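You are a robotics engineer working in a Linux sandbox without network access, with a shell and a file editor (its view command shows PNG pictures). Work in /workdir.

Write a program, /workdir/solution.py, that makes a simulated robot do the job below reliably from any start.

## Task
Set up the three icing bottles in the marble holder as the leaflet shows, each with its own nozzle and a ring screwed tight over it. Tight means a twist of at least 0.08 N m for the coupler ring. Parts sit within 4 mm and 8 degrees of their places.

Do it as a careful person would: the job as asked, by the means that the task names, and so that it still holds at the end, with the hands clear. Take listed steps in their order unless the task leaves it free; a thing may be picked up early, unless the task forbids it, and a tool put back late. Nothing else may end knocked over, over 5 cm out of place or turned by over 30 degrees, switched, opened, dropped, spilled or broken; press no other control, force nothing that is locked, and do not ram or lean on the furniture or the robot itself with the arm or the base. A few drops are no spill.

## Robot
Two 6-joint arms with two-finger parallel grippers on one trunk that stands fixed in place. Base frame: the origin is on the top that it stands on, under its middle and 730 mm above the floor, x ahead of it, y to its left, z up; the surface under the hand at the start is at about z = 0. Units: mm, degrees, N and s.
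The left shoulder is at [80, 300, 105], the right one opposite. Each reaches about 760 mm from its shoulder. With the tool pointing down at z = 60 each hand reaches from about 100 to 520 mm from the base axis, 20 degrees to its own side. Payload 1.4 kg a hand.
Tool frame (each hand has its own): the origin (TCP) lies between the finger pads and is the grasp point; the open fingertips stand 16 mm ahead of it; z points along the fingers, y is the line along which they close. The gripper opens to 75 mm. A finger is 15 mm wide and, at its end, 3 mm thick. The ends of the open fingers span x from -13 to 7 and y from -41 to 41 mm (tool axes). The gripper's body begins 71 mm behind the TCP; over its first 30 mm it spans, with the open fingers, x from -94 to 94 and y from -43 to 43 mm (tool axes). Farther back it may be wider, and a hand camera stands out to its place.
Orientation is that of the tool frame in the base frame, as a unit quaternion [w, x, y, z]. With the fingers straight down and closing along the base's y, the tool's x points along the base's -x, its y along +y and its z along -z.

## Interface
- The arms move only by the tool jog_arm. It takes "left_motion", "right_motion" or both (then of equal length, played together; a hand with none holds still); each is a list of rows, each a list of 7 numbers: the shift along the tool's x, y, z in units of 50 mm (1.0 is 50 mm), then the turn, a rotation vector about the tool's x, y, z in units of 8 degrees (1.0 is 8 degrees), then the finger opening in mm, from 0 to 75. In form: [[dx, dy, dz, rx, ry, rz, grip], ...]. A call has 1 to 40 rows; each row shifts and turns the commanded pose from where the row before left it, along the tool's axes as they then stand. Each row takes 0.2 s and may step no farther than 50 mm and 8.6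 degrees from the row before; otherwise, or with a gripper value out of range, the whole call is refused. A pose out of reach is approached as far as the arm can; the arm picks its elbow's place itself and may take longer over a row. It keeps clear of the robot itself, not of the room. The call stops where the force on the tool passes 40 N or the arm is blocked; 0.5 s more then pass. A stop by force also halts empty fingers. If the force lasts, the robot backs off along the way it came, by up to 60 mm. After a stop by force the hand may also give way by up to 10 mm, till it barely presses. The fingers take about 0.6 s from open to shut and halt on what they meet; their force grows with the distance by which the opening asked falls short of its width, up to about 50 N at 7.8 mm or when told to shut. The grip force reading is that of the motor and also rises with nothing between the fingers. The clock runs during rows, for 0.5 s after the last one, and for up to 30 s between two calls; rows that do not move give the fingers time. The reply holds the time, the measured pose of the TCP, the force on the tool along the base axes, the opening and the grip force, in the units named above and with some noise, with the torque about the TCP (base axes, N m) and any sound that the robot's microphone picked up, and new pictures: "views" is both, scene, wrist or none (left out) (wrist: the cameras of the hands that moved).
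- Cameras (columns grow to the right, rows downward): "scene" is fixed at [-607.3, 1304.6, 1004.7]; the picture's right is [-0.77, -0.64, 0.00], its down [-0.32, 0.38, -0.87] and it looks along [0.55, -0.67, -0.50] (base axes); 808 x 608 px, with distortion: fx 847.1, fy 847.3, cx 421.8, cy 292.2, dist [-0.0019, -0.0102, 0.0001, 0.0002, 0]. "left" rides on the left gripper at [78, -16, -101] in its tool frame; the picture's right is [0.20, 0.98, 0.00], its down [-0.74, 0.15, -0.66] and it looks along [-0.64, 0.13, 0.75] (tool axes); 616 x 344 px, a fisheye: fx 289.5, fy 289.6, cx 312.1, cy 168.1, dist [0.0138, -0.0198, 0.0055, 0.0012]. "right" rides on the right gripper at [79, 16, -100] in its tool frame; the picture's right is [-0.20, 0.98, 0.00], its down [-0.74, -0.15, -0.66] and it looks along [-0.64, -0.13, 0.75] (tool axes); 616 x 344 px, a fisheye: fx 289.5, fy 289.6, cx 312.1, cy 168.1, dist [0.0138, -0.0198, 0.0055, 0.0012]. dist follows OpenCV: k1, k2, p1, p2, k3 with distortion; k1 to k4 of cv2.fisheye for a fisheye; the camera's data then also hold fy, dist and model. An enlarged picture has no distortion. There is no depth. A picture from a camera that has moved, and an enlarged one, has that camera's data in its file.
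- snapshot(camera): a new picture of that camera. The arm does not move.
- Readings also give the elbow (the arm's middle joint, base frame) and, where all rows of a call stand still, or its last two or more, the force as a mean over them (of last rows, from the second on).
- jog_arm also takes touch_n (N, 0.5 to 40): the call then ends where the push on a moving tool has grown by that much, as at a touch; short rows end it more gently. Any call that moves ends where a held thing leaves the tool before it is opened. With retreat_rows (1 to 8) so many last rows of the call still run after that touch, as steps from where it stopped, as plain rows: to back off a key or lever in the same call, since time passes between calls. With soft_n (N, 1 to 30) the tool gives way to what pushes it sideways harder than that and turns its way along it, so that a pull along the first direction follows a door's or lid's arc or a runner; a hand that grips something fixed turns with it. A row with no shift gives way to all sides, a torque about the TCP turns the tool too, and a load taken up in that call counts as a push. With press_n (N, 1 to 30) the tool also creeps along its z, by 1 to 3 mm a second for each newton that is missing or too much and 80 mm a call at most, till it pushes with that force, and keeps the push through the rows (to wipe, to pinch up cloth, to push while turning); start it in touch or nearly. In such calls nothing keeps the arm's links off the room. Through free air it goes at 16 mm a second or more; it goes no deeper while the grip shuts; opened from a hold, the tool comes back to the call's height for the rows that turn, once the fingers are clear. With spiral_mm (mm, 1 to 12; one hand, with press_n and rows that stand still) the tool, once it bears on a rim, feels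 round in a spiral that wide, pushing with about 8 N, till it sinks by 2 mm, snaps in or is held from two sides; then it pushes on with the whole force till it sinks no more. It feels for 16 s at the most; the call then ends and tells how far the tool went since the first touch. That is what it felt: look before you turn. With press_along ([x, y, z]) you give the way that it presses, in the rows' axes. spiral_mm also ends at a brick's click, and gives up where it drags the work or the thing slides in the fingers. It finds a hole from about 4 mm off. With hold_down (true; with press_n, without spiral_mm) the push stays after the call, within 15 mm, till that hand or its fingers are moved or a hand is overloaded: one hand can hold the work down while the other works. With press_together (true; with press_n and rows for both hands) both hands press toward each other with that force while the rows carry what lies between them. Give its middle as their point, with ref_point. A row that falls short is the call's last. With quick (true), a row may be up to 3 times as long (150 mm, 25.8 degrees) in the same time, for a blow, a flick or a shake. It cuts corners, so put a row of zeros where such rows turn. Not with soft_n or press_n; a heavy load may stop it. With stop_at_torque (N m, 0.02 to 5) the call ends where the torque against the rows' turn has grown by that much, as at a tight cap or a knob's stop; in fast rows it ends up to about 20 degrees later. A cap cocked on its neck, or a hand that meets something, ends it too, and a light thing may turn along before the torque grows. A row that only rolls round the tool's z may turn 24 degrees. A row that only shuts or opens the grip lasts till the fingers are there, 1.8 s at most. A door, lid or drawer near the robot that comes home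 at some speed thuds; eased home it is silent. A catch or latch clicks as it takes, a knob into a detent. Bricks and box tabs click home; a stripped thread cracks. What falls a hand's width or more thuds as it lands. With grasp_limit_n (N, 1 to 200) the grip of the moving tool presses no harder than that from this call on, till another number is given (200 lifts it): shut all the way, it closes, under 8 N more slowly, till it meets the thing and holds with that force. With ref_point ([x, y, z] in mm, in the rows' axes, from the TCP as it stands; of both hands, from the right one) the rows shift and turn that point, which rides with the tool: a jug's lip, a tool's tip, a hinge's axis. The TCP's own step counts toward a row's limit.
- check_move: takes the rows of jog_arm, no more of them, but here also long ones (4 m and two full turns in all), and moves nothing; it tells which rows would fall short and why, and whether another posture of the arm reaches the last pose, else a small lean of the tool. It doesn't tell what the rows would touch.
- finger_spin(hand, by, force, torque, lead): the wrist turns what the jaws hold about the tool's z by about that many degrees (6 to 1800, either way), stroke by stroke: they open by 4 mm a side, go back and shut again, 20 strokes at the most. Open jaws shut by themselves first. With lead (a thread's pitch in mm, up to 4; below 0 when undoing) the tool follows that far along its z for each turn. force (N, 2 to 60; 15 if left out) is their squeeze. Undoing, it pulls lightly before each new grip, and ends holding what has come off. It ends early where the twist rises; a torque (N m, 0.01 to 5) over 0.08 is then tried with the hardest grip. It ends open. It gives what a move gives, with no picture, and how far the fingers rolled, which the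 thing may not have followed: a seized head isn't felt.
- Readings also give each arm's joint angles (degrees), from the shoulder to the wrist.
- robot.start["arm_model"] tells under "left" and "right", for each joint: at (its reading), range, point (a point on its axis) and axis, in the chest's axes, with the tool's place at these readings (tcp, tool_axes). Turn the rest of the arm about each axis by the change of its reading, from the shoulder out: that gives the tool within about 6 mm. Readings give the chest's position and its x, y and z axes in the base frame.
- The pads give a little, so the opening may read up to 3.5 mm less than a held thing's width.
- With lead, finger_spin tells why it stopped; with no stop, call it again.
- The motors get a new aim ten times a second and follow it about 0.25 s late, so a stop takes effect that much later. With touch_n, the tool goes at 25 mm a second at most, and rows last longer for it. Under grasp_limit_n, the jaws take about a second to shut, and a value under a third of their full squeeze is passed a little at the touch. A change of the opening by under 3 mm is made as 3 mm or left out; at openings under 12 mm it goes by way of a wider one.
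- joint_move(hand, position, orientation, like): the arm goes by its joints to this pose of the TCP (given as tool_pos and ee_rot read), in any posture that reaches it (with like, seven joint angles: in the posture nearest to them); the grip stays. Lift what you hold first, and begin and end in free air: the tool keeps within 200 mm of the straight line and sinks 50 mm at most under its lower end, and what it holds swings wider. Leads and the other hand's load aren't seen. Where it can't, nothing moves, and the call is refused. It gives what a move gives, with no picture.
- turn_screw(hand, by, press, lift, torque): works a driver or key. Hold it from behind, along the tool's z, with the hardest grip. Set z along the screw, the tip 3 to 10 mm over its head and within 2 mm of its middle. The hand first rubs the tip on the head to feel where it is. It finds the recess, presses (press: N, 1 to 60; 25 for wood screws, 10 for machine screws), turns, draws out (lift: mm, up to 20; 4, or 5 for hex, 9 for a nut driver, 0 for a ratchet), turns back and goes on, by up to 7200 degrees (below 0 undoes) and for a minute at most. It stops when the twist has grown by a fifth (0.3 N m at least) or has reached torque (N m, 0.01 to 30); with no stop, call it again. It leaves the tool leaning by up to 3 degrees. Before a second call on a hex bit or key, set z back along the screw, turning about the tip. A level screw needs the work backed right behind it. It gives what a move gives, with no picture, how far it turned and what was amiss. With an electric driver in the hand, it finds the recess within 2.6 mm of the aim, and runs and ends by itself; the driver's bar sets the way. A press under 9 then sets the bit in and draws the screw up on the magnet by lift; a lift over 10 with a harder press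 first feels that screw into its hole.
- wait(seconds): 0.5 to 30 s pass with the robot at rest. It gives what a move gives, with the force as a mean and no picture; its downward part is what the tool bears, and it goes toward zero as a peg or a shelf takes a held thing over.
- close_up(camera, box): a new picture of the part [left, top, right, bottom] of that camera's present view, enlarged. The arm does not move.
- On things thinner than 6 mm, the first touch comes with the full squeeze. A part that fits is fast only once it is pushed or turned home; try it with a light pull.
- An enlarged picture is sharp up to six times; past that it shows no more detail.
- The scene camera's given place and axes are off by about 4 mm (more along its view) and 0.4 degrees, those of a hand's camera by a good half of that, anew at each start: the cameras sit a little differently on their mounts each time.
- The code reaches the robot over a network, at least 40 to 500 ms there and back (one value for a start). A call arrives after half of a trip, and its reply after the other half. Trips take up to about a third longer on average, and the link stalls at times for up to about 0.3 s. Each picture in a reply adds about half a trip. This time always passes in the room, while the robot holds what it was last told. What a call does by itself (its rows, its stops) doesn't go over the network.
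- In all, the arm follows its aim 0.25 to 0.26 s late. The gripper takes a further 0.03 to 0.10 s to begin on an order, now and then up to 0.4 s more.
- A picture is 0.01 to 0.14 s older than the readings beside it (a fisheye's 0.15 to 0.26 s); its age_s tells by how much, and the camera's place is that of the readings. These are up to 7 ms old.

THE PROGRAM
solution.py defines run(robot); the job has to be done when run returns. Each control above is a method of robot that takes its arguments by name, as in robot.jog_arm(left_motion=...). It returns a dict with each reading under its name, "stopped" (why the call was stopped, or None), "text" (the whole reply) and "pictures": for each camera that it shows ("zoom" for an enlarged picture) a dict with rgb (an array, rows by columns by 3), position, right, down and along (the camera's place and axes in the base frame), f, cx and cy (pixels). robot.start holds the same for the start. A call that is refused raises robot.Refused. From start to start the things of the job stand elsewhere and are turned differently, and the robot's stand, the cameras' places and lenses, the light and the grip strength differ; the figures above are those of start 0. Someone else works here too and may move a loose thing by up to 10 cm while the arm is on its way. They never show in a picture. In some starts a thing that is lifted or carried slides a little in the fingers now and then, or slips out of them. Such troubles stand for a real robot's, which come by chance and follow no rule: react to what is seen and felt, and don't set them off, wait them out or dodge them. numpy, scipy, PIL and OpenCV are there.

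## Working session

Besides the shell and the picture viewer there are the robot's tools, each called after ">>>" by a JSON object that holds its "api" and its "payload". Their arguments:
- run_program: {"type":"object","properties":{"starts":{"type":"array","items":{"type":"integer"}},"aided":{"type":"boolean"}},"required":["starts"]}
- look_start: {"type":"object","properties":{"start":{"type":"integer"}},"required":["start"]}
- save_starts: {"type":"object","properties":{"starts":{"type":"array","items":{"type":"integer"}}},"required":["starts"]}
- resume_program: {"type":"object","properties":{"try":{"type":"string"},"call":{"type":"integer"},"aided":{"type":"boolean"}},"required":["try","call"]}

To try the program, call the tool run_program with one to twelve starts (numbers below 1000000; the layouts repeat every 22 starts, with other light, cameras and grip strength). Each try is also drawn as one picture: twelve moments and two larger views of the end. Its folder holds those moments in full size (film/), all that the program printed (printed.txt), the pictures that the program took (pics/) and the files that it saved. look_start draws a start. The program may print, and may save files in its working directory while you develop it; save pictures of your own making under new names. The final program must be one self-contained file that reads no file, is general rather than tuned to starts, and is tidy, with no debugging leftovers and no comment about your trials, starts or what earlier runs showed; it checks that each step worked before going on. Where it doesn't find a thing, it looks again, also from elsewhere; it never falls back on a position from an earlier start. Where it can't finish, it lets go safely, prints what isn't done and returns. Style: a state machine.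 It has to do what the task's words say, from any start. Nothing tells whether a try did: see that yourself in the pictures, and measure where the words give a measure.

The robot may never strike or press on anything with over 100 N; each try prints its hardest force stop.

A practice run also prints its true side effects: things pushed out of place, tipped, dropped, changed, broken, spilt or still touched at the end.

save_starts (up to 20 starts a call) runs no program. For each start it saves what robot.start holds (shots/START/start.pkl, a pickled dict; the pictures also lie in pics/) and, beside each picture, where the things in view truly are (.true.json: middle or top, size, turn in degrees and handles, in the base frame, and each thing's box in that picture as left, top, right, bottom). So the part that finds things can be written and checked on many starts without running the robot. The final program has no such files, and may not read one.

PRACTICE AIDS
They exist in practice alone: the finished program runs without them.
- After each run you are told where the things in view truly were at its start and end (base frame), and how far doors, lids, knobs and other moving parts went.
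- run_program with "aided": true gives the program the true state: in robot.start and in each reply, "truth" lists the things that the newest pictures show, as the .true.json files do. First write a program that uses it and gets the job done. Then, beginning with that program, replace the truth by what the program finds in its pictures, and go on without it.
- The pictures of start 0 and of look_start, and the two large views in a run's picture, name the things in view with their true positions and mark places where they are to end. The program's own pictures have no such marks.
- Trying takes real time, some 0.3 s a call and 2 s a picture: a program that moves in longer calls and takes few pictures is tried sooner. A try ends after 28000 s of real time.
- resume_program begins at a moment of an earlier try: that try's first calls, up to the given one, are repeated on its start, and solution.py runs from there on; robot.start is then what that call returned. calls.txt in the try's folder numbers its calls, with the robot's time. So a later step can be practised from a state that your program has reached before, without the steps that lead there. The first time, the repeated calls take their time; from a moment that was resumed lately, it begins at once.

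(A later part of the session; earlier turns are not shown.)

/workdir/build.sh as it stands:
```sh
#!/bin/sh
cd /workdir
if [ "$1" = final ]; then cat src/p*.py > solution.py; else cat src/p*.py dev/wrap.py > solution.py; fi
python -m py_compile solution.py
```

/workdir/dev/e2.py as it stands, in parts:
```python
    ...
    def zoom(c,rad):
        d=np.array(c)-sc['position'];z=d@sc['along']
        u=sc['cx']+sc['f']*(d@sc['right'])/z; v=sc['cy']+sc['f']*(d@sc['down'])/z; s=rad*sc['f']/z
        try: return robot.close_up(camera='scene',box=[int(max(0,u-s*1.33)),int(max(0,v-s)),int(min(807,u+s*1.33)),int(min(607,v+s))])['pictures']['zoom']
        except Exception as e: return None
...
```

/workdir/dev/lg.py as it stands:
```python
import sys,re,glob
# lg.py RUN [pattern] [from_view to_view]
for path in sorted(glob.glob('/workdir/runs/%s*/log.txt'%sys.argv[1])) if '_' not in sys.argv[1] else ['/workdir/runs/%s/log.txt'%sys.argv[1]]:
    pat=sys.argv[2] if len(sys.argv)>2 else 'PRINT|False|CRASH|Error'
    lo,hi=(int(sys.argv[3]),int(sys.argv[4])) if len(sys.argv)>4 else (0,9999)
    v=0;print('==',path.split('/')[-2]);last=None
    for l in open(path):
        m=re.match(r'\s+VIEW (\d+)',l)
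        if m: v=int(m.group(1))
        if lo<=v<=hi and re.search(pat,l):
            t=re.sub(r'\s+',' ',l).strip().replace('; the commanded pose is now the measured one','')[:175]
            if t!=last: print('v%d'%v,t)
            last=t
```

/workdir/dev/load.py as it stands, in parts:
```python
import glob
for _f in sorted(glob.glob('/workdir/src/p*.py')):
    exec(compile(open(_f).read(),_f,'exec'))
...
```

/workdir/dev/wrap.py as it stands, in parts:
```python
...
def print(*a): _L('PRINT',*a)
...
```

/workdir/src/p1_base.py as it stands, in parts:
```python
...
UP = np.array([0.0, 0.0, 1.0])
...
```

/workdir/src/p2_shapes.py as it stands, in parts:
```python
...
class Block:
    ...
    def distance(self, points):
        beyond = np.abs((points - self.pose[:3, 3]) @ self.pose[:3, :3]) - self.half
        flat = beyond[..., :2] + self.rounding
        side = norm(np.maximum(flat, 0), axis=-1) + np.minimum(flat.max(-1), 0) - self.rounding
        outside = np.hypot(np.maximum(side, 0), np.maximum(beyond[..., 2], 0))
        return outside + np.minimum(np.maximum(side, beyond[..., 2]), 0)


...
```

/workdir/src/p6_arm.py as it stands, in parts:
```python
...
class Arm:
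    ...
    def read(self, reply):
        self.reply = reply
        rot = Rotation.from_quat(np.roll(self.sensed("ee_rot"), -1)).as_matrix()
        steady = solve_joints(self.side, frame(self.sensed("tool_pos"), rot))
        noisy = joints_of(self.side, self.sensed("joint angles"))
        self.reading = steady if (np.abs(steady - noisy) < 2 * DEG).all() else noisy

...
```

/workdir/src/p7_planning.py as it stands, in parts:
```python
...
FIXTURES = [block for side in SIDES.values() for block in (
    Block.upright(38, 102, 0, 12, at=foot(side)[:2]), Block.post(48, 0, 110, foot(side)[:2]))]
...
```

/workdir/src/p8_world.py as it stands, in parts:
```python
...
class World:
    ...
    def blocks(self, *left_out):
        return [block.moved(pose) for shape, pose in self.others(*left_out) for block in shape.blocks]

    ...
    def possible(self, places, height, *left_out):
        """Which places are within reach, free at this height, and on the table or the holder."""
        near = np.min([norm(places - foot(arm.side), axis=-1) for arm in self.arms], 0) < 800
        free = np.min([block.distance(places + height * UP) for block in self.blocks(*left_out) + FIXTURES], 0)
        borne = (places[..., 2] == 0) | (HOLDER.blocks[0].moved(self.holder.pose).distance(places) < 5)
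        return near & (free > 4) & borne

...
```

>>> {"api": "run_program", "payload": {"starts": [102,103,104,105,106,107,108,109,110,111,112,113]}}

```text
start 102: the program ran to its end; ended at 883 s after 349 calls; force stops 0; side effects: none; picture: runs/031_start102/film.png
truly, at the start (base frame, mm): marble bottle holder middle [351.0, 239.0, 19.0], turned 40.0 degrees; pink icing bottle middle [574.0, 475.0, 56.0], turned 162.0 degrees; silver star nozzle middle [107.0, 12.0, 21.0], turned 23.0 degrees; yellow icing bottle middle [421.0, 142.0, 56.0], turned -136.0 degrees; black round nozzle middle [313.0, -120.0, 21.0], turned 136.0 degrees; green icing bottle middle [701.0, 448.0, 56.0], turned 49.0 degrees; gold fluted nozzle middle [227.0, -29.0, 21.0], turned 163.0 degrees; coupler ring middle [185.0, 108.0, 9.0], turned 109.0 degrees; coupler ring middle [268.0, -196.0, 9.0], turned 145.0 degrees; coupler ring middle [456.0, 94.0, 9.0], turned 43.0 degrees; leaflet middle [594.0, -119.0, 133.0], turned -140.0 degrees
truly, at the end (base frame, mm): marble bottle holder middle [351.0, 239.0, 19.0], turned 40.0 degrees; pink icing bottle middle [280.0, 184.0, 66.0], turned 127.0 degrees; silver star nozzle middle [280.0, 185.0, 133.0], turned 140.0 degrees; yellow icing bottle middle [349.0, 242.0, 66.0], turned -143.0 degrees; black round nozzle middle [349.0, 242.0, 133.0], turned -179.0 degrees; green icing bottle middle [418.0, 301.0, 66.0], turned -53.0 degrees; gold fluted nozzle middle [418.0, 301.0, 133.0], turned -144.0 degrees; coupler ring middle [349.0, 242.0, 109.0], turned 150.0 degrees; coupler ring middle [280.0, 184.0, 109.0], turned 172.0 degrees; coupler ring middle [418.0, 301.0, 109.0], turned 67.0 degrees

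start 103: the program ran to its end; ended at 1242 s after 537 calls; force stops 0; side effects: none; picture: runs/031_start103/film.png
truly, at the start (base frame, mm): marble bottle holder middle [566.0, -25.0, 19.0], turned 7.0 degrees; pink icing bottle middle [627.0, 218.0, 56.0], turned 120.0 degrees; silver star nozzle middle [92.0, 63.0, 21.0], turned 127.0 degrees; yellow icing bottle middle [764.0, 201.0, 56.0], turned 30.0 degrees; black round nozzle middle [330.0, 127.0, 21.0], turned -8.0 degrees; green icing bottle middle [759.0, 17.0, 56.0], turned -122.0 degrees; gold fluted nozzle middle [214.0, 77.0, 21.0], turned -139.0 degrees; coupler ring middle [510.0, 277.0, 9.0], turned 7.0 degrees; coupler ring middle [375.0, -72.0, 9.0], turned 12.0 degrees; coupler ring middle [393.0, 92.0, 9.0], turned -4.0 degrees; leaflet middle [628.0, -276.0, 133.0], turned -160.0 degrees
truly, at the end (base frame, mm): marble bottle holder middle [566.0, -25.0, 19.0], turned 7.0 degrees; pink icing bottle middle [476.0, -33.0, 66.0], turned 4.0 degrees; silver star nozzle middle [477.0, -33.0, 133.0], turned 39.0 degrees; yellow icing bottle middle [566.0, -21.0, 66.0], turned 4.0 degrees; black round nozzle middle [566.0, -21.0, 133.0], turned -48.0 degrees; green icing bottle middle [655.0, -10.0, 66.0], turned -176.0 degrees; gold fluted nozzle middle [655.0, -10.0, 133.0], turned 172.0 degrees; coupler ring middle [476.0, -33.0, 109.0], turned -25.0 degrees; coupler ring middle [566.0, -21.0, 109.0], turned -11.0 degrees; coupler ring middle [655.0, -10.0, 109.0], turned -13.0 degrees

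start 104: the program ran to its end; ended at 1049 s after 419 calls; force stops 0; side effects: none; picture: runs/031_start104/film.png
truly, at the start (base frame, mm): marble bottle holder middle [396.0, 218.0, 19.0], turned 178.0 degrees; pink icing bottle middle [330.0, 338.0, 56.0], turned -50.0 degrees; silver star nozzle middle [197.0, -131.0, 21.0], turned -175.0 degrees; yellow icing bottle middle [418.0, 330.0, 56.0], turned 169.0 degrees; black round nozzle middle [398.0, -230.0, 21.0], turned 91.0 degrees; green icing bottle middle [515.0, 398.0, 56.0], turned 68.0 degrees; gold fluted nozzle middle [494.0, 58.0, 21.0], turned -90.0 degrees; coupler ring middle [363.0, 69.0, 9.0], turned -176.0 degrees; coupler ring middle [222.0, -8.0, 9.0], turned 96.0 degrees; coupler ring middle [285.0, 48.0, 9.0], turned -27.0 degrees; leaflet middle [696.0, 208.0, 133.0], turned -91.0 degrees
truly, at the end (base frame, mm): marble bottle holder middle [396.0, 217.0, 19.0], turned 178.0 degrees; pink icing bottle middle [486.0, 210.0, 66.0], turned 85.0 degrees; silver star nozzle middle [486.0, 210.0, 133.0], turned -133.0 degrees; yellow icing bottle middle [396.0, 213.0, 66.0], turned 175.0 degrees; black round nozzle middle [396.0, 214.0, 133.0], turned 121.0 degrees; green icing bottle middle [306.0, 217.0, 66.0], turned 86.0 degrees; gold fluted nozzle middle [306.0, 217.0, 133.0], turned -81.0 degrees; coupler ring middle [486.0, 210.0, 109.0], turned -156.0 degrees; coupler ring middle [306.0, 217.0, 109.0], turned 146.0 degrees; coupler ring middle [396.0, 213.0, 109.0], turned -4.0 degrees
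Setback in carry: the left arm was stopped: stopped in row 6 (left hand): the held thing left the tool; the commanded pose is now the measured one
Setback in carry: the left arm was stopped: stopped in row 4 (left hand): the held thing left the tool; the commanded pose is now the measured one

start 105: the program ran to its end; ended at 802 s after 360 calls; force stops 0; side effects: none; picture: runs/031_start105/film.png
truly, at the start (base frame, mm): marble bottle holder middle [357.0, 174.0, 19.0], turned -6.0 degrees; pink icing bottle middle [519.0, 267.0, 56.0], turned 6.0 degrees; silver star nozzle middle [272.0, -49.0, 21.0], turned 100.0 degrees; yellow icing bottle middle [670.0, 201.0, 56.0], turned -107.0 degrees; black round nozzle middle [21.0, -117.0, 21.0], turned -48.0 degrees; green icing bottle middle [653.0, 419.0, 56.0], turned -132.0 degrees; gold fluted nozzle middle [171.0, -93.0, 21.0], turned -10.0 degrees; coupler ring middle [213.0, -343.0, 9.0], turned 106.0 degrees; coupler ring middle [334.0, -85.0, 9.0], turned 152.0 degrees; coupler ring middle [154.0, -191.0, 9.0], turned -108.0 degrees; leaflet middle [583.0, -97.0, 133.0], turned -132.0 degrees
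truly, at the end (base frame, mm): marble bottle holder middle [357.0, 174.0, 19.0], turned -6.0 degrees; pink icing bottle middle [268.0, 188.0, 66.0], turned -10.0 degrees; silver star nozzle middle [267.0, 188.0, 133.0], turned 131.0 degrees; yellow icing bottle middle [357.0, 178.0, 66.0], turned -100.0 degrees; black round nozzle middle [357.0, 178.0, 133.0], turned 64.0 degrees; green icing bottle middle [447.0, 168.0, 66.0], turned 171.0 degrees; gold fluted nozzle middle [447.0, 167.0, 133.0], turned 35.0 degrees; coupler ring middle [268.0, 188.0, 109.0], turned -145.0 degrees; coupler ring middle [447.0, 168.0, 109.0], turned -174.0 degrees; coupler ring middle [357.0, 178.0, 109.0], turned -70.0 degrees

start 106: the program ran to its end; ended at 785 s after 350 calls; force stops 0; side effects: none; picture: runs/031_start106/film.png
truly, at the start (base frame, mm): marble bottle holder middle [377.0, 233.0, 19.0], turned -98.0 degrees; pink icing bottle middle [263.0, 477.0, 56.0], turned 165.0 degrees; silver star nozzle middle [441.0, -236.0, 21.0], turned 164.0 degrees; yellow icing bottle middle [507.0, 515.0, 56.0], turned 135.0 degrees; black round nozzle middle [400.0, 41.0, 21.0], turned 11.0 degrees; green icing bottle middle [488.0, 189.0, 56.0], turned -163.0 degrees; gold fluted nozzle middle [526.0, -170.0, 21.0], turned -151.0 degrees; coupler ring middle [223.0, 9.0, 9.0], turned 7.0 degrees; coupler ring middle [357.0, -49.0, 9.0], turned -170.0 degrees; coupler ring middle [533.0, 43.0, 9.0], turned 118.0 degrees; leaflet middle [708.0, 315.0, 133.0], turned -95.0 degrees
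truly, at the end (base frame, mm): marble bottle holder middle [378.0, 233.0, 19.0], turned -98.0 degrees; pink icing bottle middle [394.0, 322.0, 66.0], turned 79.0 degrees; silver star nozzle middle [394.0, 322.0, 133.0], turned -136.0 degrees; yellow icing bottle middle [381.0, 233.0, 66.0], turned 79.0 degrees; black round nozzle middle [381.0, 233.0, 133.0], turned 47.0 degrees; green icing bottle middle [369.0, 144.0, 66.0], turned 169.0 degrees; gold fluted nozzle middle [370.0, 144.0, 133.0], turned -127.0 degrees; coupler ring middle [394.0, 322.0, 109.0], turned 79.0 degrees; coupler ring middle [369.0, 144.0, 109.0], turned -146.0 degrees; coupler ring middle [381.0, 233.0, 109.0], turned 139.0 degrees

start 107: the program ran to its end; ended at 1165 s after 476 calls; force stops 0; side effects: none; picture: runs/031_start107/film.png
truly, at the start (base frame, mm): marble bottle holder middle [513.0, 95.0, 19.0], turned 45.0 degrees; pink icing bottle middle [489.0, 358.0, 56.0], turned -101.0 degrees; silver star nozzle middle [289.0, -114.0, 21.0], turned -80.0 degrees; yellow icing bottle middle [535.0, 258.0, 56.0], turned -5.0 degrees; black round nozzle middle [379.0, 201.0, 21.0], turned 97.0 degrees; green icing bottle middle [784.0, 366.0, 56.0], turned -8.0 degrees; gold fluted nozzle middle [254.0, -178.0, 21.0], turned 99.0 degrees; coupler ring middle [239.0, -59.0, 9.0], turned -74.0 degrees; coupler ring middle [143.0, -140.0, 9.0], turned -8.0 degrees; coupler ring middle [232.0, 66.0, 9.0], turned -77.0 degrees; leaflet middle [610.0, -102.0, 133.0], turned -139.0 degrees
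truly, at the end (base frame, mm): marble bottle holder middle [513.0, 95.0, 19.0], turned 45.0 degrees; pink icing bottle middle [446.0, 34.0, 66.0], turned -138.0 degrees; silver star nozzle middle [446.0, 35.0, 133.0], turned -49.0 degrees; yellow icing bottle middle [510.0, 98.0, 66.0], turned -48.0 degrees; black round nozzle middle [510.0, 98.0, 133.0], turned 71.0 degrees; green icing bottle middle [573.0, 162.0, 66.0], turned -48.0 degrees; gold fluted nozzle middle [573.0, 162.0, 133.0], turned 172.0 degrees; coupler ring middle [573.0, 162.0, 109.0], turned -33.0 degrees; coupler ring middle [446.0, 34.0, 109.0], turned 36.0 degrees; coupler ring middle [510.0, 98.0, 109.0], turned -64.0 degrees
Setback in carry: the left arm was stopped: stopped in row 5 (left hand): the held thing left the tool; the commanded pose is now the measured one
Setback in carry: the left arm was stopped: stopped in row 10 (left hand): the held thing left the tool; the commanded pose is now the measured one

start 108: the program ran to its end; ended at 910 s after 393 calls; force stops 0; side effects: none; picture: runs/031_start108/film.png
truly, at the start (base frame, mm): marble bottle holder middle [327.0, 210.0, 19.0], turned -60.0 degrees; pink icing bottle middle [479.0, 433.0, 56.0], turned 22.0 degrees; silver star nozzle middle [404.0, -227.0, 21.0], turned -40.0 degrees; yellow icing bottle middle [408.0, 577.0, 56.0], turned -72.0 degrees; black round nozzle middle [397.0, 34.0, 21.0], turned 91.0 degrees; green icing bottle middle [384.0, 655.0, 56.0], turned -95.0 degrees; gold fluted nozzle middle [512.0, -174.0, 21.0], turned 128.0 degrees; coupler ring middle [440.0, -54.0, 9.0], turned 126.0 degrees; coupler ring middle [521.0, -18.0, 9.0], turned -21.0 degrees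; coupler ring middle [260.0, 1.0, 9.0], turned 112.0 degrees
truly, at the end (base frame, mm): marble bottle holder middle [327.0, 210.0, 19.0], turned -60.0 degrees; pink icing bottle middle [286.0, 290.0, 66.0], turned 27.0 degrees; silver star nozzle middle [286.0, 290.0, 133.0], turned 20.0 degrees; yellow icing bottle middle [331.0, 212.0, 66.0], turned -153.0 degrees; black round nozzle middle [330.0, 212.0, 133.0], turned 121.0 degrees; green icing bottle middle [376.0, 133.0, 66.0], turned 118.0 degrees; gold fluted nozzle middle [376.0, 134.0, 133.0], turned 179.0 degrees; coupler ring middle [331.0, 212.0, 109.0], turned 146.0 degrees; coupler ring middle [286.0, 290.0, 109.0], turned 11.0 degrees; coupler ring middle [376.0, 133.0, 109.0], turned 134.0 degrees
Setback in approach: the silver nozzle is not where it was

start 109: the program ran to its end; ended at 1248 s after 460 calls; force stops 0; side effects: none; picture: runs/031_start109/film.png
truly, at the start (base frame, mm): marble bottle holder middle [412.0, -24.0, 19.0], turned -179.0 degrees; pink icing bottle middle [657.0, -99.0, 56.0], turned -100.0 degrees; silver star nozzle middle [293.0, 124.0, 21.0], turned 156.0 degrees; yellow icing bottle middle [783.0, -98.0, 56.0], turned 81.0 degrees; black round nozzle middle [382.0, 127.0, 21.0], turned 22.0 degrees; green icing bottle middle [492.0, -155.0, 56.0], turned -78.0 degrees; gold fluted nozzle middle [224.0, -130.0, 21.0], turned -153.0 degrees; coupler ring middle [177.0, 159.0, 9.0], turned 108.0 degrees; coupler ring middle [316.0, -160.0, 9.0], turned 7.0 degrees; coupler ring middle [68.0, -159.0, 9.0], turned 169.0 degrees; leaflet middle [529.0, -326.0, 133.0], turned -172.0 degrees
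truly, at the end (base frame, mm): marble bottle holder middle [412.0, -24.0, 19.0], turned -179.0 degrees; pink icing bottle middle [502.0, -26.0, 66.0], turned -92.0 degrees; silver star nozzle middle [502.0, -26.0, 133.0], turned 124.0 degrees; yellow icing bottle middle [412.0, -28.0, 66.0], turned 88.0 degrees; black round nozzle middle [412.0, -28.0, 133.0], turned -4.0 degrees; green icing bottle middle [322.0, -30.0, 66.0], turned -92.0 degrees; gold fluted nozzle middle [323.0, -30.0, 133.0], turned -156.0 degrees; coupler ring middle [502.0, -26.0, 109.0], turned 58.0 degrees; coupler ring middle [412.0, -28.0, 109.0], turned 28.0 degrees; coupler ring middle [322.0, -30.0, 109.0], turned -134.0 degrees; leaflet middle [529.0, -326.0, 133.0], turned -172.0 degrees
Setback in verify: the ring does not sit in its place

start 110: the program ran to its end; ended at 1049 s after 423 calls; force stops 0; side effects: none; picture: runs/031_start110/film.png
truly, at the start (base frame, mm): marble bottle holder middle [402.0, 199.0, 19.0], turned 83.0 degrees; pink icing bottle middle [437.0, 427.0, 56.0], turned 89.0 degrees; silver star nozzle middle [179.0, 89.0, 21.0], turned -159.0 degrees; yellow icing bottle middle [308.0, 479.0, 56.0], turned 177.0 degrees; black round nozzle middle [360.0, -147.0, 21.0], turned 172.0 degrees; green icing bottle middle [519.0, 168.0, 56.0], turned -110.0 degrees; gold fluted nozzle middle [352.0, -212.0, 21.0], turned -168.0 degrees; coupler ring middle [537.0, 255.0, 9.0], turned 123.0 degrees; coupler ring middle [593.0, -68.0, 9.0], turned 19.0 degrees; coupler ring middle [312.0, -2.0, 9.0], turned -138.0 degrees; leaflet middle [737.0, 292.0, 133.0], turned -89.0 degrees
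truly, at the end (base frame, mm): marble bottle holder middle [402.0, 199.0, 19.0], turned 83.0 degrees; pink icing bottle middle [387.0, 110.0, 66.0], turned 79.0 degrees; silver star nozzle middle [386.0, 110.0, 133.0], turned 126.0 degrees; yellow icing bottle middle [398.0, 199.0, 66.0], turned 170.0 degrees; black round nozzle middle [397.0, 199.0, 133.0], turned -160.0 degrees; green icing bottle middle [409.0, 288.0, 66.0], turned -101.0 degrees; gold fluted nozzle middle [409.0, 289.0, 133.0], turned -119.0 degrees; coupler ring middle [398.0, 199.0, 109.0], turned 50.0 degrees; coupler ring middle [409.0, 288.0, 109.0], turned 42.0 degrees; coupler ring middle [387.0, 110.0, 109.0], turned -115.0 degrees
Setback in carry: the left arm was stopped: stopped in row 10 (left hand): the held thing left the tool; the commanded pose is now the measured one
Setback in approach: the silver nozzle is not where it was
Setback in carry: the right arm does not reach its place
Setback in carry: the right arm was stopped: stopped in row 8 (right hand): the held thing left the tool; the commanded pose is now the measured one

start 111: the program ran to its end; ended at 928 s after 414 calls; force stops 0; side effects: none; picture: runs/031_start111/film.png
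truly, at the start (base frame, mm): marble bottle holder middle [355.0, 266.0, 19.0], turned -76.0 degrees; pink icing bottle middle [309.0, 466.0, 56.0], turned -125.0 degrees; silver star nozzle middle [266.0, -126.0, 21.0], turned 152.0 degrees; yellow icing bottle middle [581.0, 401.0, 56.0], turned -81.0 degrees; black round nozzle middle [421.0, -263.0, 21.0], turned 7.0 degrees; green icing bottle middle [515.0, 141.0, 56.0], turned -154.0 degrees; gold fluted nozzle middle [325.0, 24.0, 21.0], turned -12.0 degrees; coupler ring middle [571.0, -296.0, 9.0], turned -169.0 degrees; coupler ring middle [511.0, -86.0, 9.0], turned 136.0 degrees; coupler ring middle [441.0, -77.0, 9.0], turned -177.0 degrees; leaflet middle [685.0, 13.0, 133.0], turned -86.0 degrees
truly, at the end (base frame, mm): marble bottle holder middle [355.0, 266.0, 19.0], turned -76.0 degrees; pink icing bottle middle [338.0, 354.0, 66.0], turned -169.0 degrees; silver star nozzle middle [338.0, 354.0, 133.0], turned -116.0 degrees; yellow icing bottle middle [358.0, 267.0, 66.0], turned -80.0 degrees; black round nozzle middle [359.0, 267.0, 133.0], turned 60.0 degrees; green icing bottle middle [380.0, 179.0, 66.0], turned -170.0 degrees; gold fluted nozzle middle [379.0, 179.0, 133.0], turned 11.0 degrees; coupler ring middle [338.0, 354.0, 109.0], turned -50.0 degrees; coupler ring middle [358.0, 267.0, 109.0], turned 175.0 degrees; coupler ring middle [380.0, 179.0, 109.0], turned -156.0 degrees
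Setback in approach: the silver nozzle is not where it was
Setback in grasp: the left arm was stopped: stopped in row 3 (left hand): the held thing left the tool; the commanded pose is now the measured one

start 112: the program ran to its end; ended at 938 s after 363 calls; force stops 0; side effects: none; picture: runs/031_start112/film.png
truly, at the start (base frame, mm): marble bottle holder middle [340.0, 176.0, 19.0], turned 130.0 degrees; pink icing bottle middle [581.0, 294.0, 56.0], turned -16.0 degrees; silver star nozzle middle [135.0, -99.0, 21.0], turned -97.0 degrees; yellow icing bottle middle [521.0, 402.0, 56.0], turned 62.0 degrees; black round nozzle middle [247.0, 52.0, 21.0], turned -164.0 degrees; green icing bottle middle [751.0, 213.0, 56.0], turned 179.0 degrees; gold fluted nozzle middle [238.0, -64.0, 21.0], turned 52.0 degrees; coupler ring middle [350.0, 0.0, 9.0], turned 155.0 degrees; coupler ring middle [172.0, -54.0, 9.0], turned 114.0 degrees; coupler ring middle [350.0, -139.0, 9.0], turned 63.0 degrees; leaflet middle [506.0, -208.0, 133.0], turned -136.0 degrees
truly, at the end (base frame, mm): marble bottle holder middle [340.0, 176.0, 19.0], turned 130.0 degrees; pink icing bottle middle [395.0, 104.0, 66.0], turned -53.0 degrees; silver star nozzle middle [395.0, 104.0, 133.0], turned -30.0 degrees; yellow icing bottle middle [337.0, 173.0, 66.0], turned 37.0 degrees; black round nozzle middle [337.0, 173.0, 133.0], turned -128.0 degrees; green icing bottle middle [278.0, 242.0, 66.0], turned 127.0 degrees; gold fluted nozzle middle [279.0, 241.0, 133.0], turned 83.0 degrees; coupler ring middle [337.0, 173.0, 109.0], turned 173.0 degrees; coupler ring middle [395.0, 104.0, 109.0], turned 141.0 degrees; coupler ring middle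 [278.0, 242.0, 109.0], turned 97.0 degrees; leaflet middle [506.0, -208.0, 133.0], turned -136.0 degrees

start 113: the program ran to its end; ended at 910 s after 409 calls; force stops 0; side effects: none; picture: runs/031_start113/film.png
truly, at the start (base frame, mm): marble bottle holder middle [298.0, 51.0, 19.0], turned -43.0 degrees; pink icing bottle middle [641.0, 208.0, 56.0], turned -136.0 degrees; silver star nozzle middle [128.0, 72.0, 21.0], turned -74.0 degrees; yellow icing bottle middle [434.0, 219.0, 56.0], turned 139.0 degrees; black round nozzle middle [182.0, 45.0, 21.0], turned -53.0 degrees; green icing bottle middle [476.0, 113.0, 56.0], turned 131.0 degrees; gold fluted nozzle middle [331.0, -150.0, 21.0], turned 138.0 degrees; coupler ring middle [88.0, -39.0, 9.0], turned 179.0 degrees; coupler ring middle [229.0, -133.0, 9.0], turned -119.0 degrees; coupler ring middle [244.0, -57.0, 9.0], turned -132.0 degrees; leaflet middle [602.0, -66.0, 133.0], turned -142.0 degrees
truly, at the end (base frame, mm): marble bottle holder middle [298.0, 51.0, 19.0], turned -43.0 degrees; pink icing bottle middle [235.0, 116.0, 66.0], turned -136.0 degrees; silver star nozzle middle [235.0, 116.0, 133.0], turned -40.0 degrees; yellow icing bottle middle [301.0, 54.0, 66.0], turned 134.0 degrees; black round nozzle middle [301.0, 54.0, 133.0], turned -60.0 degrees; green icing bottle middle [367.0, -7.0, 66.0], turned 134.0 degrees; gold fluted nozzle middle [367.0, -7.0, 133.0], turned 177.0 degrees; coupler ring middle [235.0, 116.0, 109.0], turned 88.0 degrees; coupler ring middle [301.0, 54.0, 109.0], turned -77.0 degrees; coupler ring middle [367.0, -7.0, 109.0], turned -136.0 degrees
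Setback in approach: the ring is not where it was
```

View /workdir/runs/031_start109/film.png

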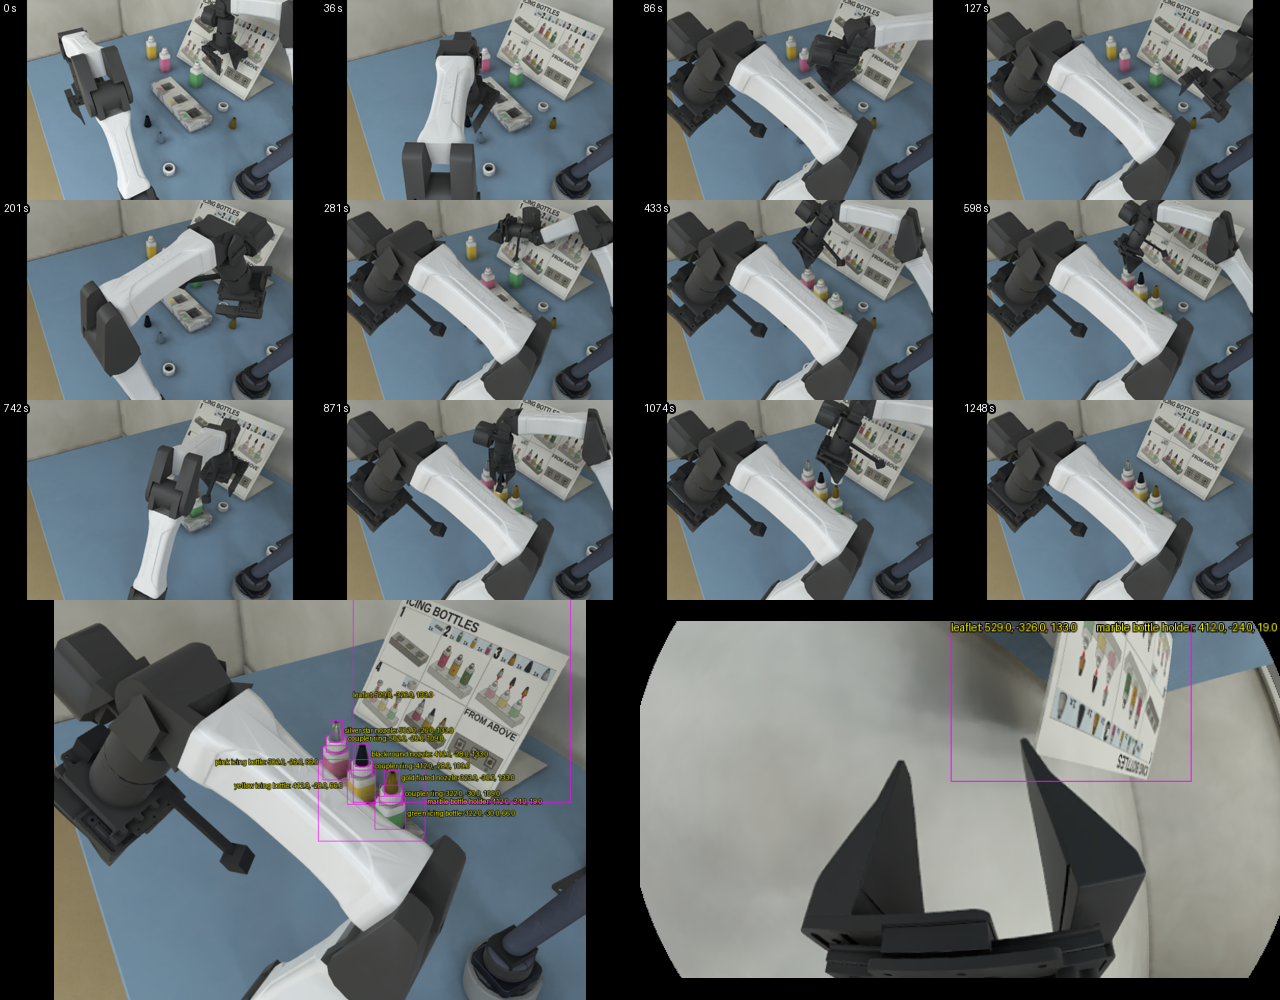

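```bash
cd /workdir && ls runs/031_start109 && ls runs/031_start109/pics | wc -l && cat runs/031_start109/printed.txt | head && cd dev && python lg.py 030_start98 '.' 72 84 | cut -c1-220 | head -90
```

```text
calls.txt
film
film.png
pics
printed.txt
solution.py
226
Setback in verify: the ring does not sit in its place
== 030_start98
v72 VIEW 72 call 320 right
v72 OBS ring H True m0.91 s0.80 p0.64 z1.3 d134 [-12.9 3. 2.6] y0 lean 1/0
v72 STATE carry call 320 cpu 37 ring right tilt 30 w36 cost 0.8 -> pink [ 384.1 -246.4 106.6]
v72 #321 664s r 21rows [399.2, -242.3, 199.6] F [0.8, -0.1, 0.0] Tz 0.02 gap 35.7
v72 #322 665s r 1rows [399.2, -242.3, 199.6] F [1.3, -0.3, -0.2] Tz -0.02 gap 35.7
v73 VIEW 73 call 322 right
v73 OBS ring H True m0.94 s0.80 p0.68 z1.1 d134 [-11.3 -1.4 0.3] y0 lean 1/1
v73 OBS holder T None m0.90 s0.18 p0.88 z0.6 d299 [-8.9 -3.1 -0.1] y-1 lean 0/0
v73 OBS pink bottle P None m0.92 s0.12 p1.00 z0.4 d251 [-10. -2.3 0. ] y-0 lean 0/0
v73 OBS yellow bottle P True m0.83 s0.29 p0.93 z0.4 d290 [-9.3 -2. 0.1] y1 lean 0/0
v73 OBS green bottle P None m0.62 s0.19 p0.97 z0.6 d348 [-8. -3.1 -0. ] y2 lean 0/0
v73 OBS ring P True m0.86 s0.61 p1.00 z0.8 d298 [-8. -2.8 0.5] y0 lean 1/0
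v73 OBS ring P True m0.86 s0.64 p0.92 z0.4 d227 [-9.3 -2. 0.9] y0 lean 0/0
v73 OBS black nozzle P True m1.00 s0.56 p1.00 z0.6 d221 [-8.7 -1.6 0.1] y0 lean 0/0
v73 OBS gold nozzle P True m1.00 s0.56 p1.00 z0.4 d293 [-8.5 -3. -0.1] y0 lean 0/0
v73 OBS silver nozzle P True m0.84 s0.71 p1.00 z0.9 d166 [-10.6 -1. 0. ] y0 lean 1/0
v73 STATE insert call 322 cpu 38
v73 #323 667s r 4rows [392.9, -242.2, 185.5] F [-0.9, 0.7, -0.7] Tz -0.02 gap 35.7
v73 #324 668s r 1rows [392.9, -242.2, 185.5] F [-0.4, -0.3, -0.6] Tz 0.02 gap 35.7
v74 VIEW 74 call 324 right
v74 OBS ring H True m0.94 s0.81 p0.68 z1.0 d135 [-10.1 -1.9 0.8] y0 lean 0/1
v74 OBS holder T None m0.86 s0.23 p0.89 z0.6 d292 [-8.9 -3.1 -0.1] y-1 lean 0/0
v74 OBS pink bottle P None m0.91 s0.23 p1.00 z0.5 d242 [-10. -2.3 0. ] y-0 lean 0/0
v74 OBS yellow bottle P True m0.80 s0.29 p0.95 z0.5 d283 [-9.3 -2. 0.1] y1 lean 0/0
v74 OBS green bottle P None m0.76 s0.18 p0.95 z0.5 d344 [-8. -3.1 -0. ] y2 lean 0/0
v74 OBS ring P True m0.83 s0.58 p1.00 z0.8 d297 [-8. -2.7 0.4] y0 lean 1/0
v74 OBS ring P True m0.92 s0.66 p0.90 z0.6 d224 [-9.3 -2. 0.8] y0 lean 0/0
v74 OBS black nozzle P True m1.00 s0.56 p1.00 z0.7 d219 [-8.7 -1.6 0.1] y0 lean 0/0
v74 OBS gold nozzle P True m1.00 s0.56 p1.00 z0.4 d292 [-8.5 -3. -0.1] y0 lean 0/0
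v74 OBS silver nozzle P True m0.96 s0.53 p1.00 z0.5 d161 [-10.6 -1.1 0. ] y0 lean 1/0
v74 #325 670s r 5rows [392.3, -241.6, 168.5] F [-0.6, -1.0, -1.0] Tz 0.02 gap 35.7
v74 #326 672s r 6rows [392.4, -242.1, 149.3] F [-0.8, -0.1, -0.4] Tz -0.01 gap 35.7
v74 #327 673s r 4rows [392.8, -241.6, 138.0] F [0.1, -0.6, 0.1] Tz -0.01 gap 35.7
v74 #328 675s r 4rows [395.6, -241.3, 137.0] F [0.3, 0.1, 3.8] Tz -0.01 gap 35.7
v74 #329 677s r 9rows [396.8, -241.7, 137.5] F [-1.1, 0.3, 2.9] Tz 0.04 gap 35.7
v74 #330 680s r 10rows [394.4, -242.5, 136.5] F [-2.0, -0.1, 3.2] Tz 0.01 gap 35.7
v74 #331 682s r 11rows [393.5, -241.3, 136.2] F [-1.6, -0.4, 1.3] Tz 0.02 gap 35.7
v74 #332 685s r 10rows [396.6, -241.5, 137.2] F [-0.2, 0.1, 3.6] Tz 0.04 gap 35.7
v74 #333 688s r 10rows [395.8, -241.2, 136.3] F [-3.1, 0.1, 1.7] Tz -0.03 gap 35.7
v74 #334 690s r 10rows [395.7, -241.6, 136.6] F [-0.8, 1.7, 2.3] Tz 0.0 gap 35.7
v74 #335 693s r 10rows [395.9, -242.3, 136.6] F [0.0, 0.5, 2.6] Tz 0.0 gap 35.7
v74 #336 695s r 11rows [395.1, -241.6, 136.1] F [0.0, 1.0, 2.8] Tz 0.02 gap 35.7
v74 STATE release call 336 cpu 39
v74 #337 697s r 4rows [394.0, -241.8, 132.6] F [-0.7, -0.3, 0.9] Tz -0.01 gap 54.6
v74 #338 699s r 7rows [394.1, -241.9, 189.0] F [0.8, 0.5, 0.5] Tz -0.03 gap 54.6
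v74 STATE verify call 338 cpu 39
v74 #339 700s r 1rows [394.1, -241.9, 189.0] F [0.9, 0.7, 0.1] Tz 0.02 gap 54.6
v75 VIEW 75 call 339 right
v75 OBS holder T None m0.86 s0.20 p0.90 z0.3 d294 [-9. -3.1 -0.1] y-1 lean 0/0
v75 OBS pink bottle P None m0.99 s0.12 p1.00 z0.4 d244 [-11. -1.3 0. ] y-1 lean 0/0
v75 OBS ring H True m1.00 s0.66 p0.96 z2.7 d164 [-9.9 -1.5 -0.6] y0 lean 8/8
v75 #340 704s r 12rows [475.0, -269.9, 276.2] F [0.0, 0.1, 0.5] Tz 0.0 gap 54.6
v75 #341 704s r 1rows [475.0, -269.9, 276.2] F [-1.0, -0.6, -0.4] Tz 0.02 gap 54.6
v76 VIEW 76 call 341 right
v76 OBS holder T True m0.90 s0.65 p0.85 z1.4 d369 [-9. -3.1 -0.1] y-1 lean 0/0
v76 OBS pink bottle P None m1.00 s0.19 p1.00 z0.8 d334 [-11.1 -1.3 0. ] y-1 lean 0/0
v76 OBS ring H True m0.88 s0.86 p0.91 z0.5 d237 [-9.8 -1.6 -0.6] y0 lean 8/8
v76 #342 711s r 25rows [323.0, -272.6, 234.0] F [0.0, -0.2, -0.6] Tz -0.01 gap 54.6
v76 #343 712s r 1rows [323.0, -272.6, 234.0] F [-0.7, -0.5, 0.1] Tz -0.01 gap 54.6
v77 VIEW 77 call 343 right
v77 OBS holder T True m0.86 s0.40 p0.92 z1.3 d396 [-8.9 -3. -0.1] y-1 lean 0/0
v77 OBS pink bottle P True m0.95 s0.26 p0.80 z0.3 d356 [-11. -1.2 0. ] y-1 lean 0/0
v77 OBS ring H True m0.93 s0.75 p0.96 z1.0 d263 [-9.4 -1.8 -0.1] y0 lean 8/8
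v77 PRINT Setback in verify: the ring does not sit in its place
v77 STATE recover call 343 cpu 40
v77 #344 713s l 3rows [224.3, 394.5, 294.0] F [0.4, 0.6, 0.8] Tz 0.01 gap 75.0
v77 #345 714s r 3rows [323.0, -272.6, 234.1] F [0.8, 0.5, -0.3] Tz -0.02 gap 54.6
v77 STATE search call 345 cpu 40
v77 #346 718s r 14rows [236.9, -398.7, 306.0] F [0.5, -1.0, -0.5] Tz -0.01 gap 54.6
v77 #347 724s l 28rows [378.7, -255.0, 257.5] F [-2.2, 3.1, -2.0] Tz -0.03 gap 75.0
v77 #348 725s l 1rows [379.6, -254.3, 257.8] F [-0.7, 1.7, 0.7] Tz 0.0 gap 75.0
v78 VIEW 78 call 348 left
v78 OBS holder T None m0.89 s0.17 p0.55 z2.7 d325 [-8.9 -3. -0.1] y-1 lean 0/0
v78 OBS leaflet T True m0.94 s0.45 p1.00 z1.8 d389 [-9.8 -2.4 -3.4] y-1 lean 0/0
v78 OBS pink bottle P None m0.92 s0.23 p1.00 z1.4 d284 [-11. -1.3 0. ] y-1 lean 0/0
v78 OBS yellow bottle P True m0.83 s0.26 p0.89 z1.1 d314 [-9.3 -2. 0. ] y1 lean 0/0
v78 OBS green bottle P True m0.85 s0.29 p0.99 z0.9 d363 [-7.9 -3.1 -0.1] y2 lean 0/0
v78 OBS ring P True m0.87 s0.60 p0.98 z0.9 d308 [-8. -2.7 0.3] y0 lean 1/0
v78 OBS ring P True m0.98 s0.70 p0.93 z1.1 d246 [-9.3 -2.2 0.8] y0 lean 1/0
v78 OBS ring T True m0.94 s0.69 p0.99 z1.2 d199 [-11.1 -2.2 1.9] y0 lean 9/8
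v78 OBS black nozzle P True m1.00 s0.56 p1.00 z1.1 d239 [-8.5 -1.9 0.1] y0 lean 0/0
v78 OBS gold nozzle P True m1.00 s0.56 p1.00 z0.4 d299 [-8.3 -3.3 -0.1] y0 lean 0/0
v78 OBS silver nozzle P True m0.67 s0.42 p1.00 z0.5 d199 [-11.5 -1.3 0.1] y0 lean 1/0
v78 STATE choose call 348 cpu 42
v78 STATE approach call 348 cpu 42 ring right tilt 30 w36 cost 0.4 -> pink [ 384.1 -246.5 106.6]
v78 #349 732s l 28rows [227.6, 399.1, 299.4] F [-0.7, 0.3, -1.4] Tz -0.02 gap 75.0
v78 #350 735s r 10rows [374.6, -243.5, 202.5] F [0.3, -0.7, -0.1] Tz -0.03 gap 54.6
v78 #351 737s r 4rows [373.7, -243.4, 202.0] F [0.3, 0.0, -1.0] Tz 0.01 gap 57.5
v78 #352 738s r 1rows [373.8, -243.4, 202.0] F [-0.9, 0.4, -0.1] Tz 0.01 gap 57.5
```

```bash
cd /workdir && grep -n "free = np.min(\[block.distance(places" src/*.py && python - <<'E'
import glob
for f in glob.glob('/workdir/src/p*.py'):
    s=open(f).read()
    a="        free = np.min([block.distance(places + height * UP) for block in self.blocks(*left_out) + FIXTURES], 0)\n"
    if a in s:
        s=s.replace(a,"        blocks = self.blocks(*left_out) + FIXTURES\n        free = np.min([block.distance(places + height * UP) for block in blocks], 0)\n")
        open(f,'w').write(s); print('fixed',f)
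E
ls src; tail -c 200 src/p1*.py | cat -A | tail -4; head -3 src/p2*.py; ls runs/031_start109/pics | grep zoom | head
```

```text
src/p8_world.py:257:        free = np.min([block.distance(places + height * UP) for block in self.blocks(*left_out) + FIXTURES], 0)
fixed /workdir/src/p8_world.py
p1_base.py
p2_shapes.py
p3_vision.py
p4_kinematics.py
p5_belief.py
p6_arm.py
p7_planning.py
p8_world.py
p9_job.py
    root = root * np.r_[np.ones(3) * mm, np.ones(3) * degrees * DEG]$
    return root @ root.T$
$
$
# -------------------------------------------------------------------------------- shapes

# How each paint stands out from its surroundings, as a direction in log RGB.
008_zoom.json
008_zoom.png
010_zoom.json
010_zoom.png
011_zoom.json
011_zoom.png
013_zoom.json
013_zoom.png
037_zoom.json
037_zoom.png
```

```bash
cd /workdir && rm -f out/a.png && ls runs/031_start109/film | head -20 && python - <<'E'
from PIL import Image
import glob
f=sorted(glob.glob('/workdir/runs/031_start109/film/*'))
print(f[-3:])
im=[Image.open(x) for x in f if x.endswith(('png','jpg'))]
print([i.size for i in im])
E
```

```text
00_0s.png
01_36s.png
02_86s.png
03_127s.png
04_201s.png
05_281s.png
06_433s.png
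07_598s.png
08_742s.png
09_871s.png
10_1074s.png
11_1248s.png
['/workdir/runs/031_start109/film/09_871s.png', '/workdir/runs/031_start109/film/10_1074s.png', '/workdir/runs/031_start109/film/11_1248s.png']
[(640, 400), (640, 400), (640, 400), (640, 400), (640, 400), (640, 400), (640, 400), (640, 400), (640, 400), (640, 400), (640, 400), (640, 400)]
```

```bash
cd /workdir && printf '\n\n' >> src/p2_shapes.py && ./build.sh final && awk 'length>110' solution.py | wc -l && grep -n -B4 -- "-- vision" solution.py && python - <<'E'
from PIL import Image
import glob
f=sorted(glob.glob('/workdir/runs/031_start109/pics/*zoom.png'))[:4]
W=Image.new('RGB',(1616,1216))
for k,x in enumerate(f):
    W.paste(Image.open(x).convert('RGB').resize((808,608)),(808*(k%2),608*(k//2)))
W.save('/workdir/out/a.png')
E
```

```text
0
337-PALM = Shape([Solid(corners((-94, 8), (-70, 70), (-95, -61)), "black"),
338-              Solid(corners((-94, -50), (-45, 45), (-70, -47)), "black")], spacing=50)
339-
340-
341:# -------------------------------------------------------------------------------- vision
```

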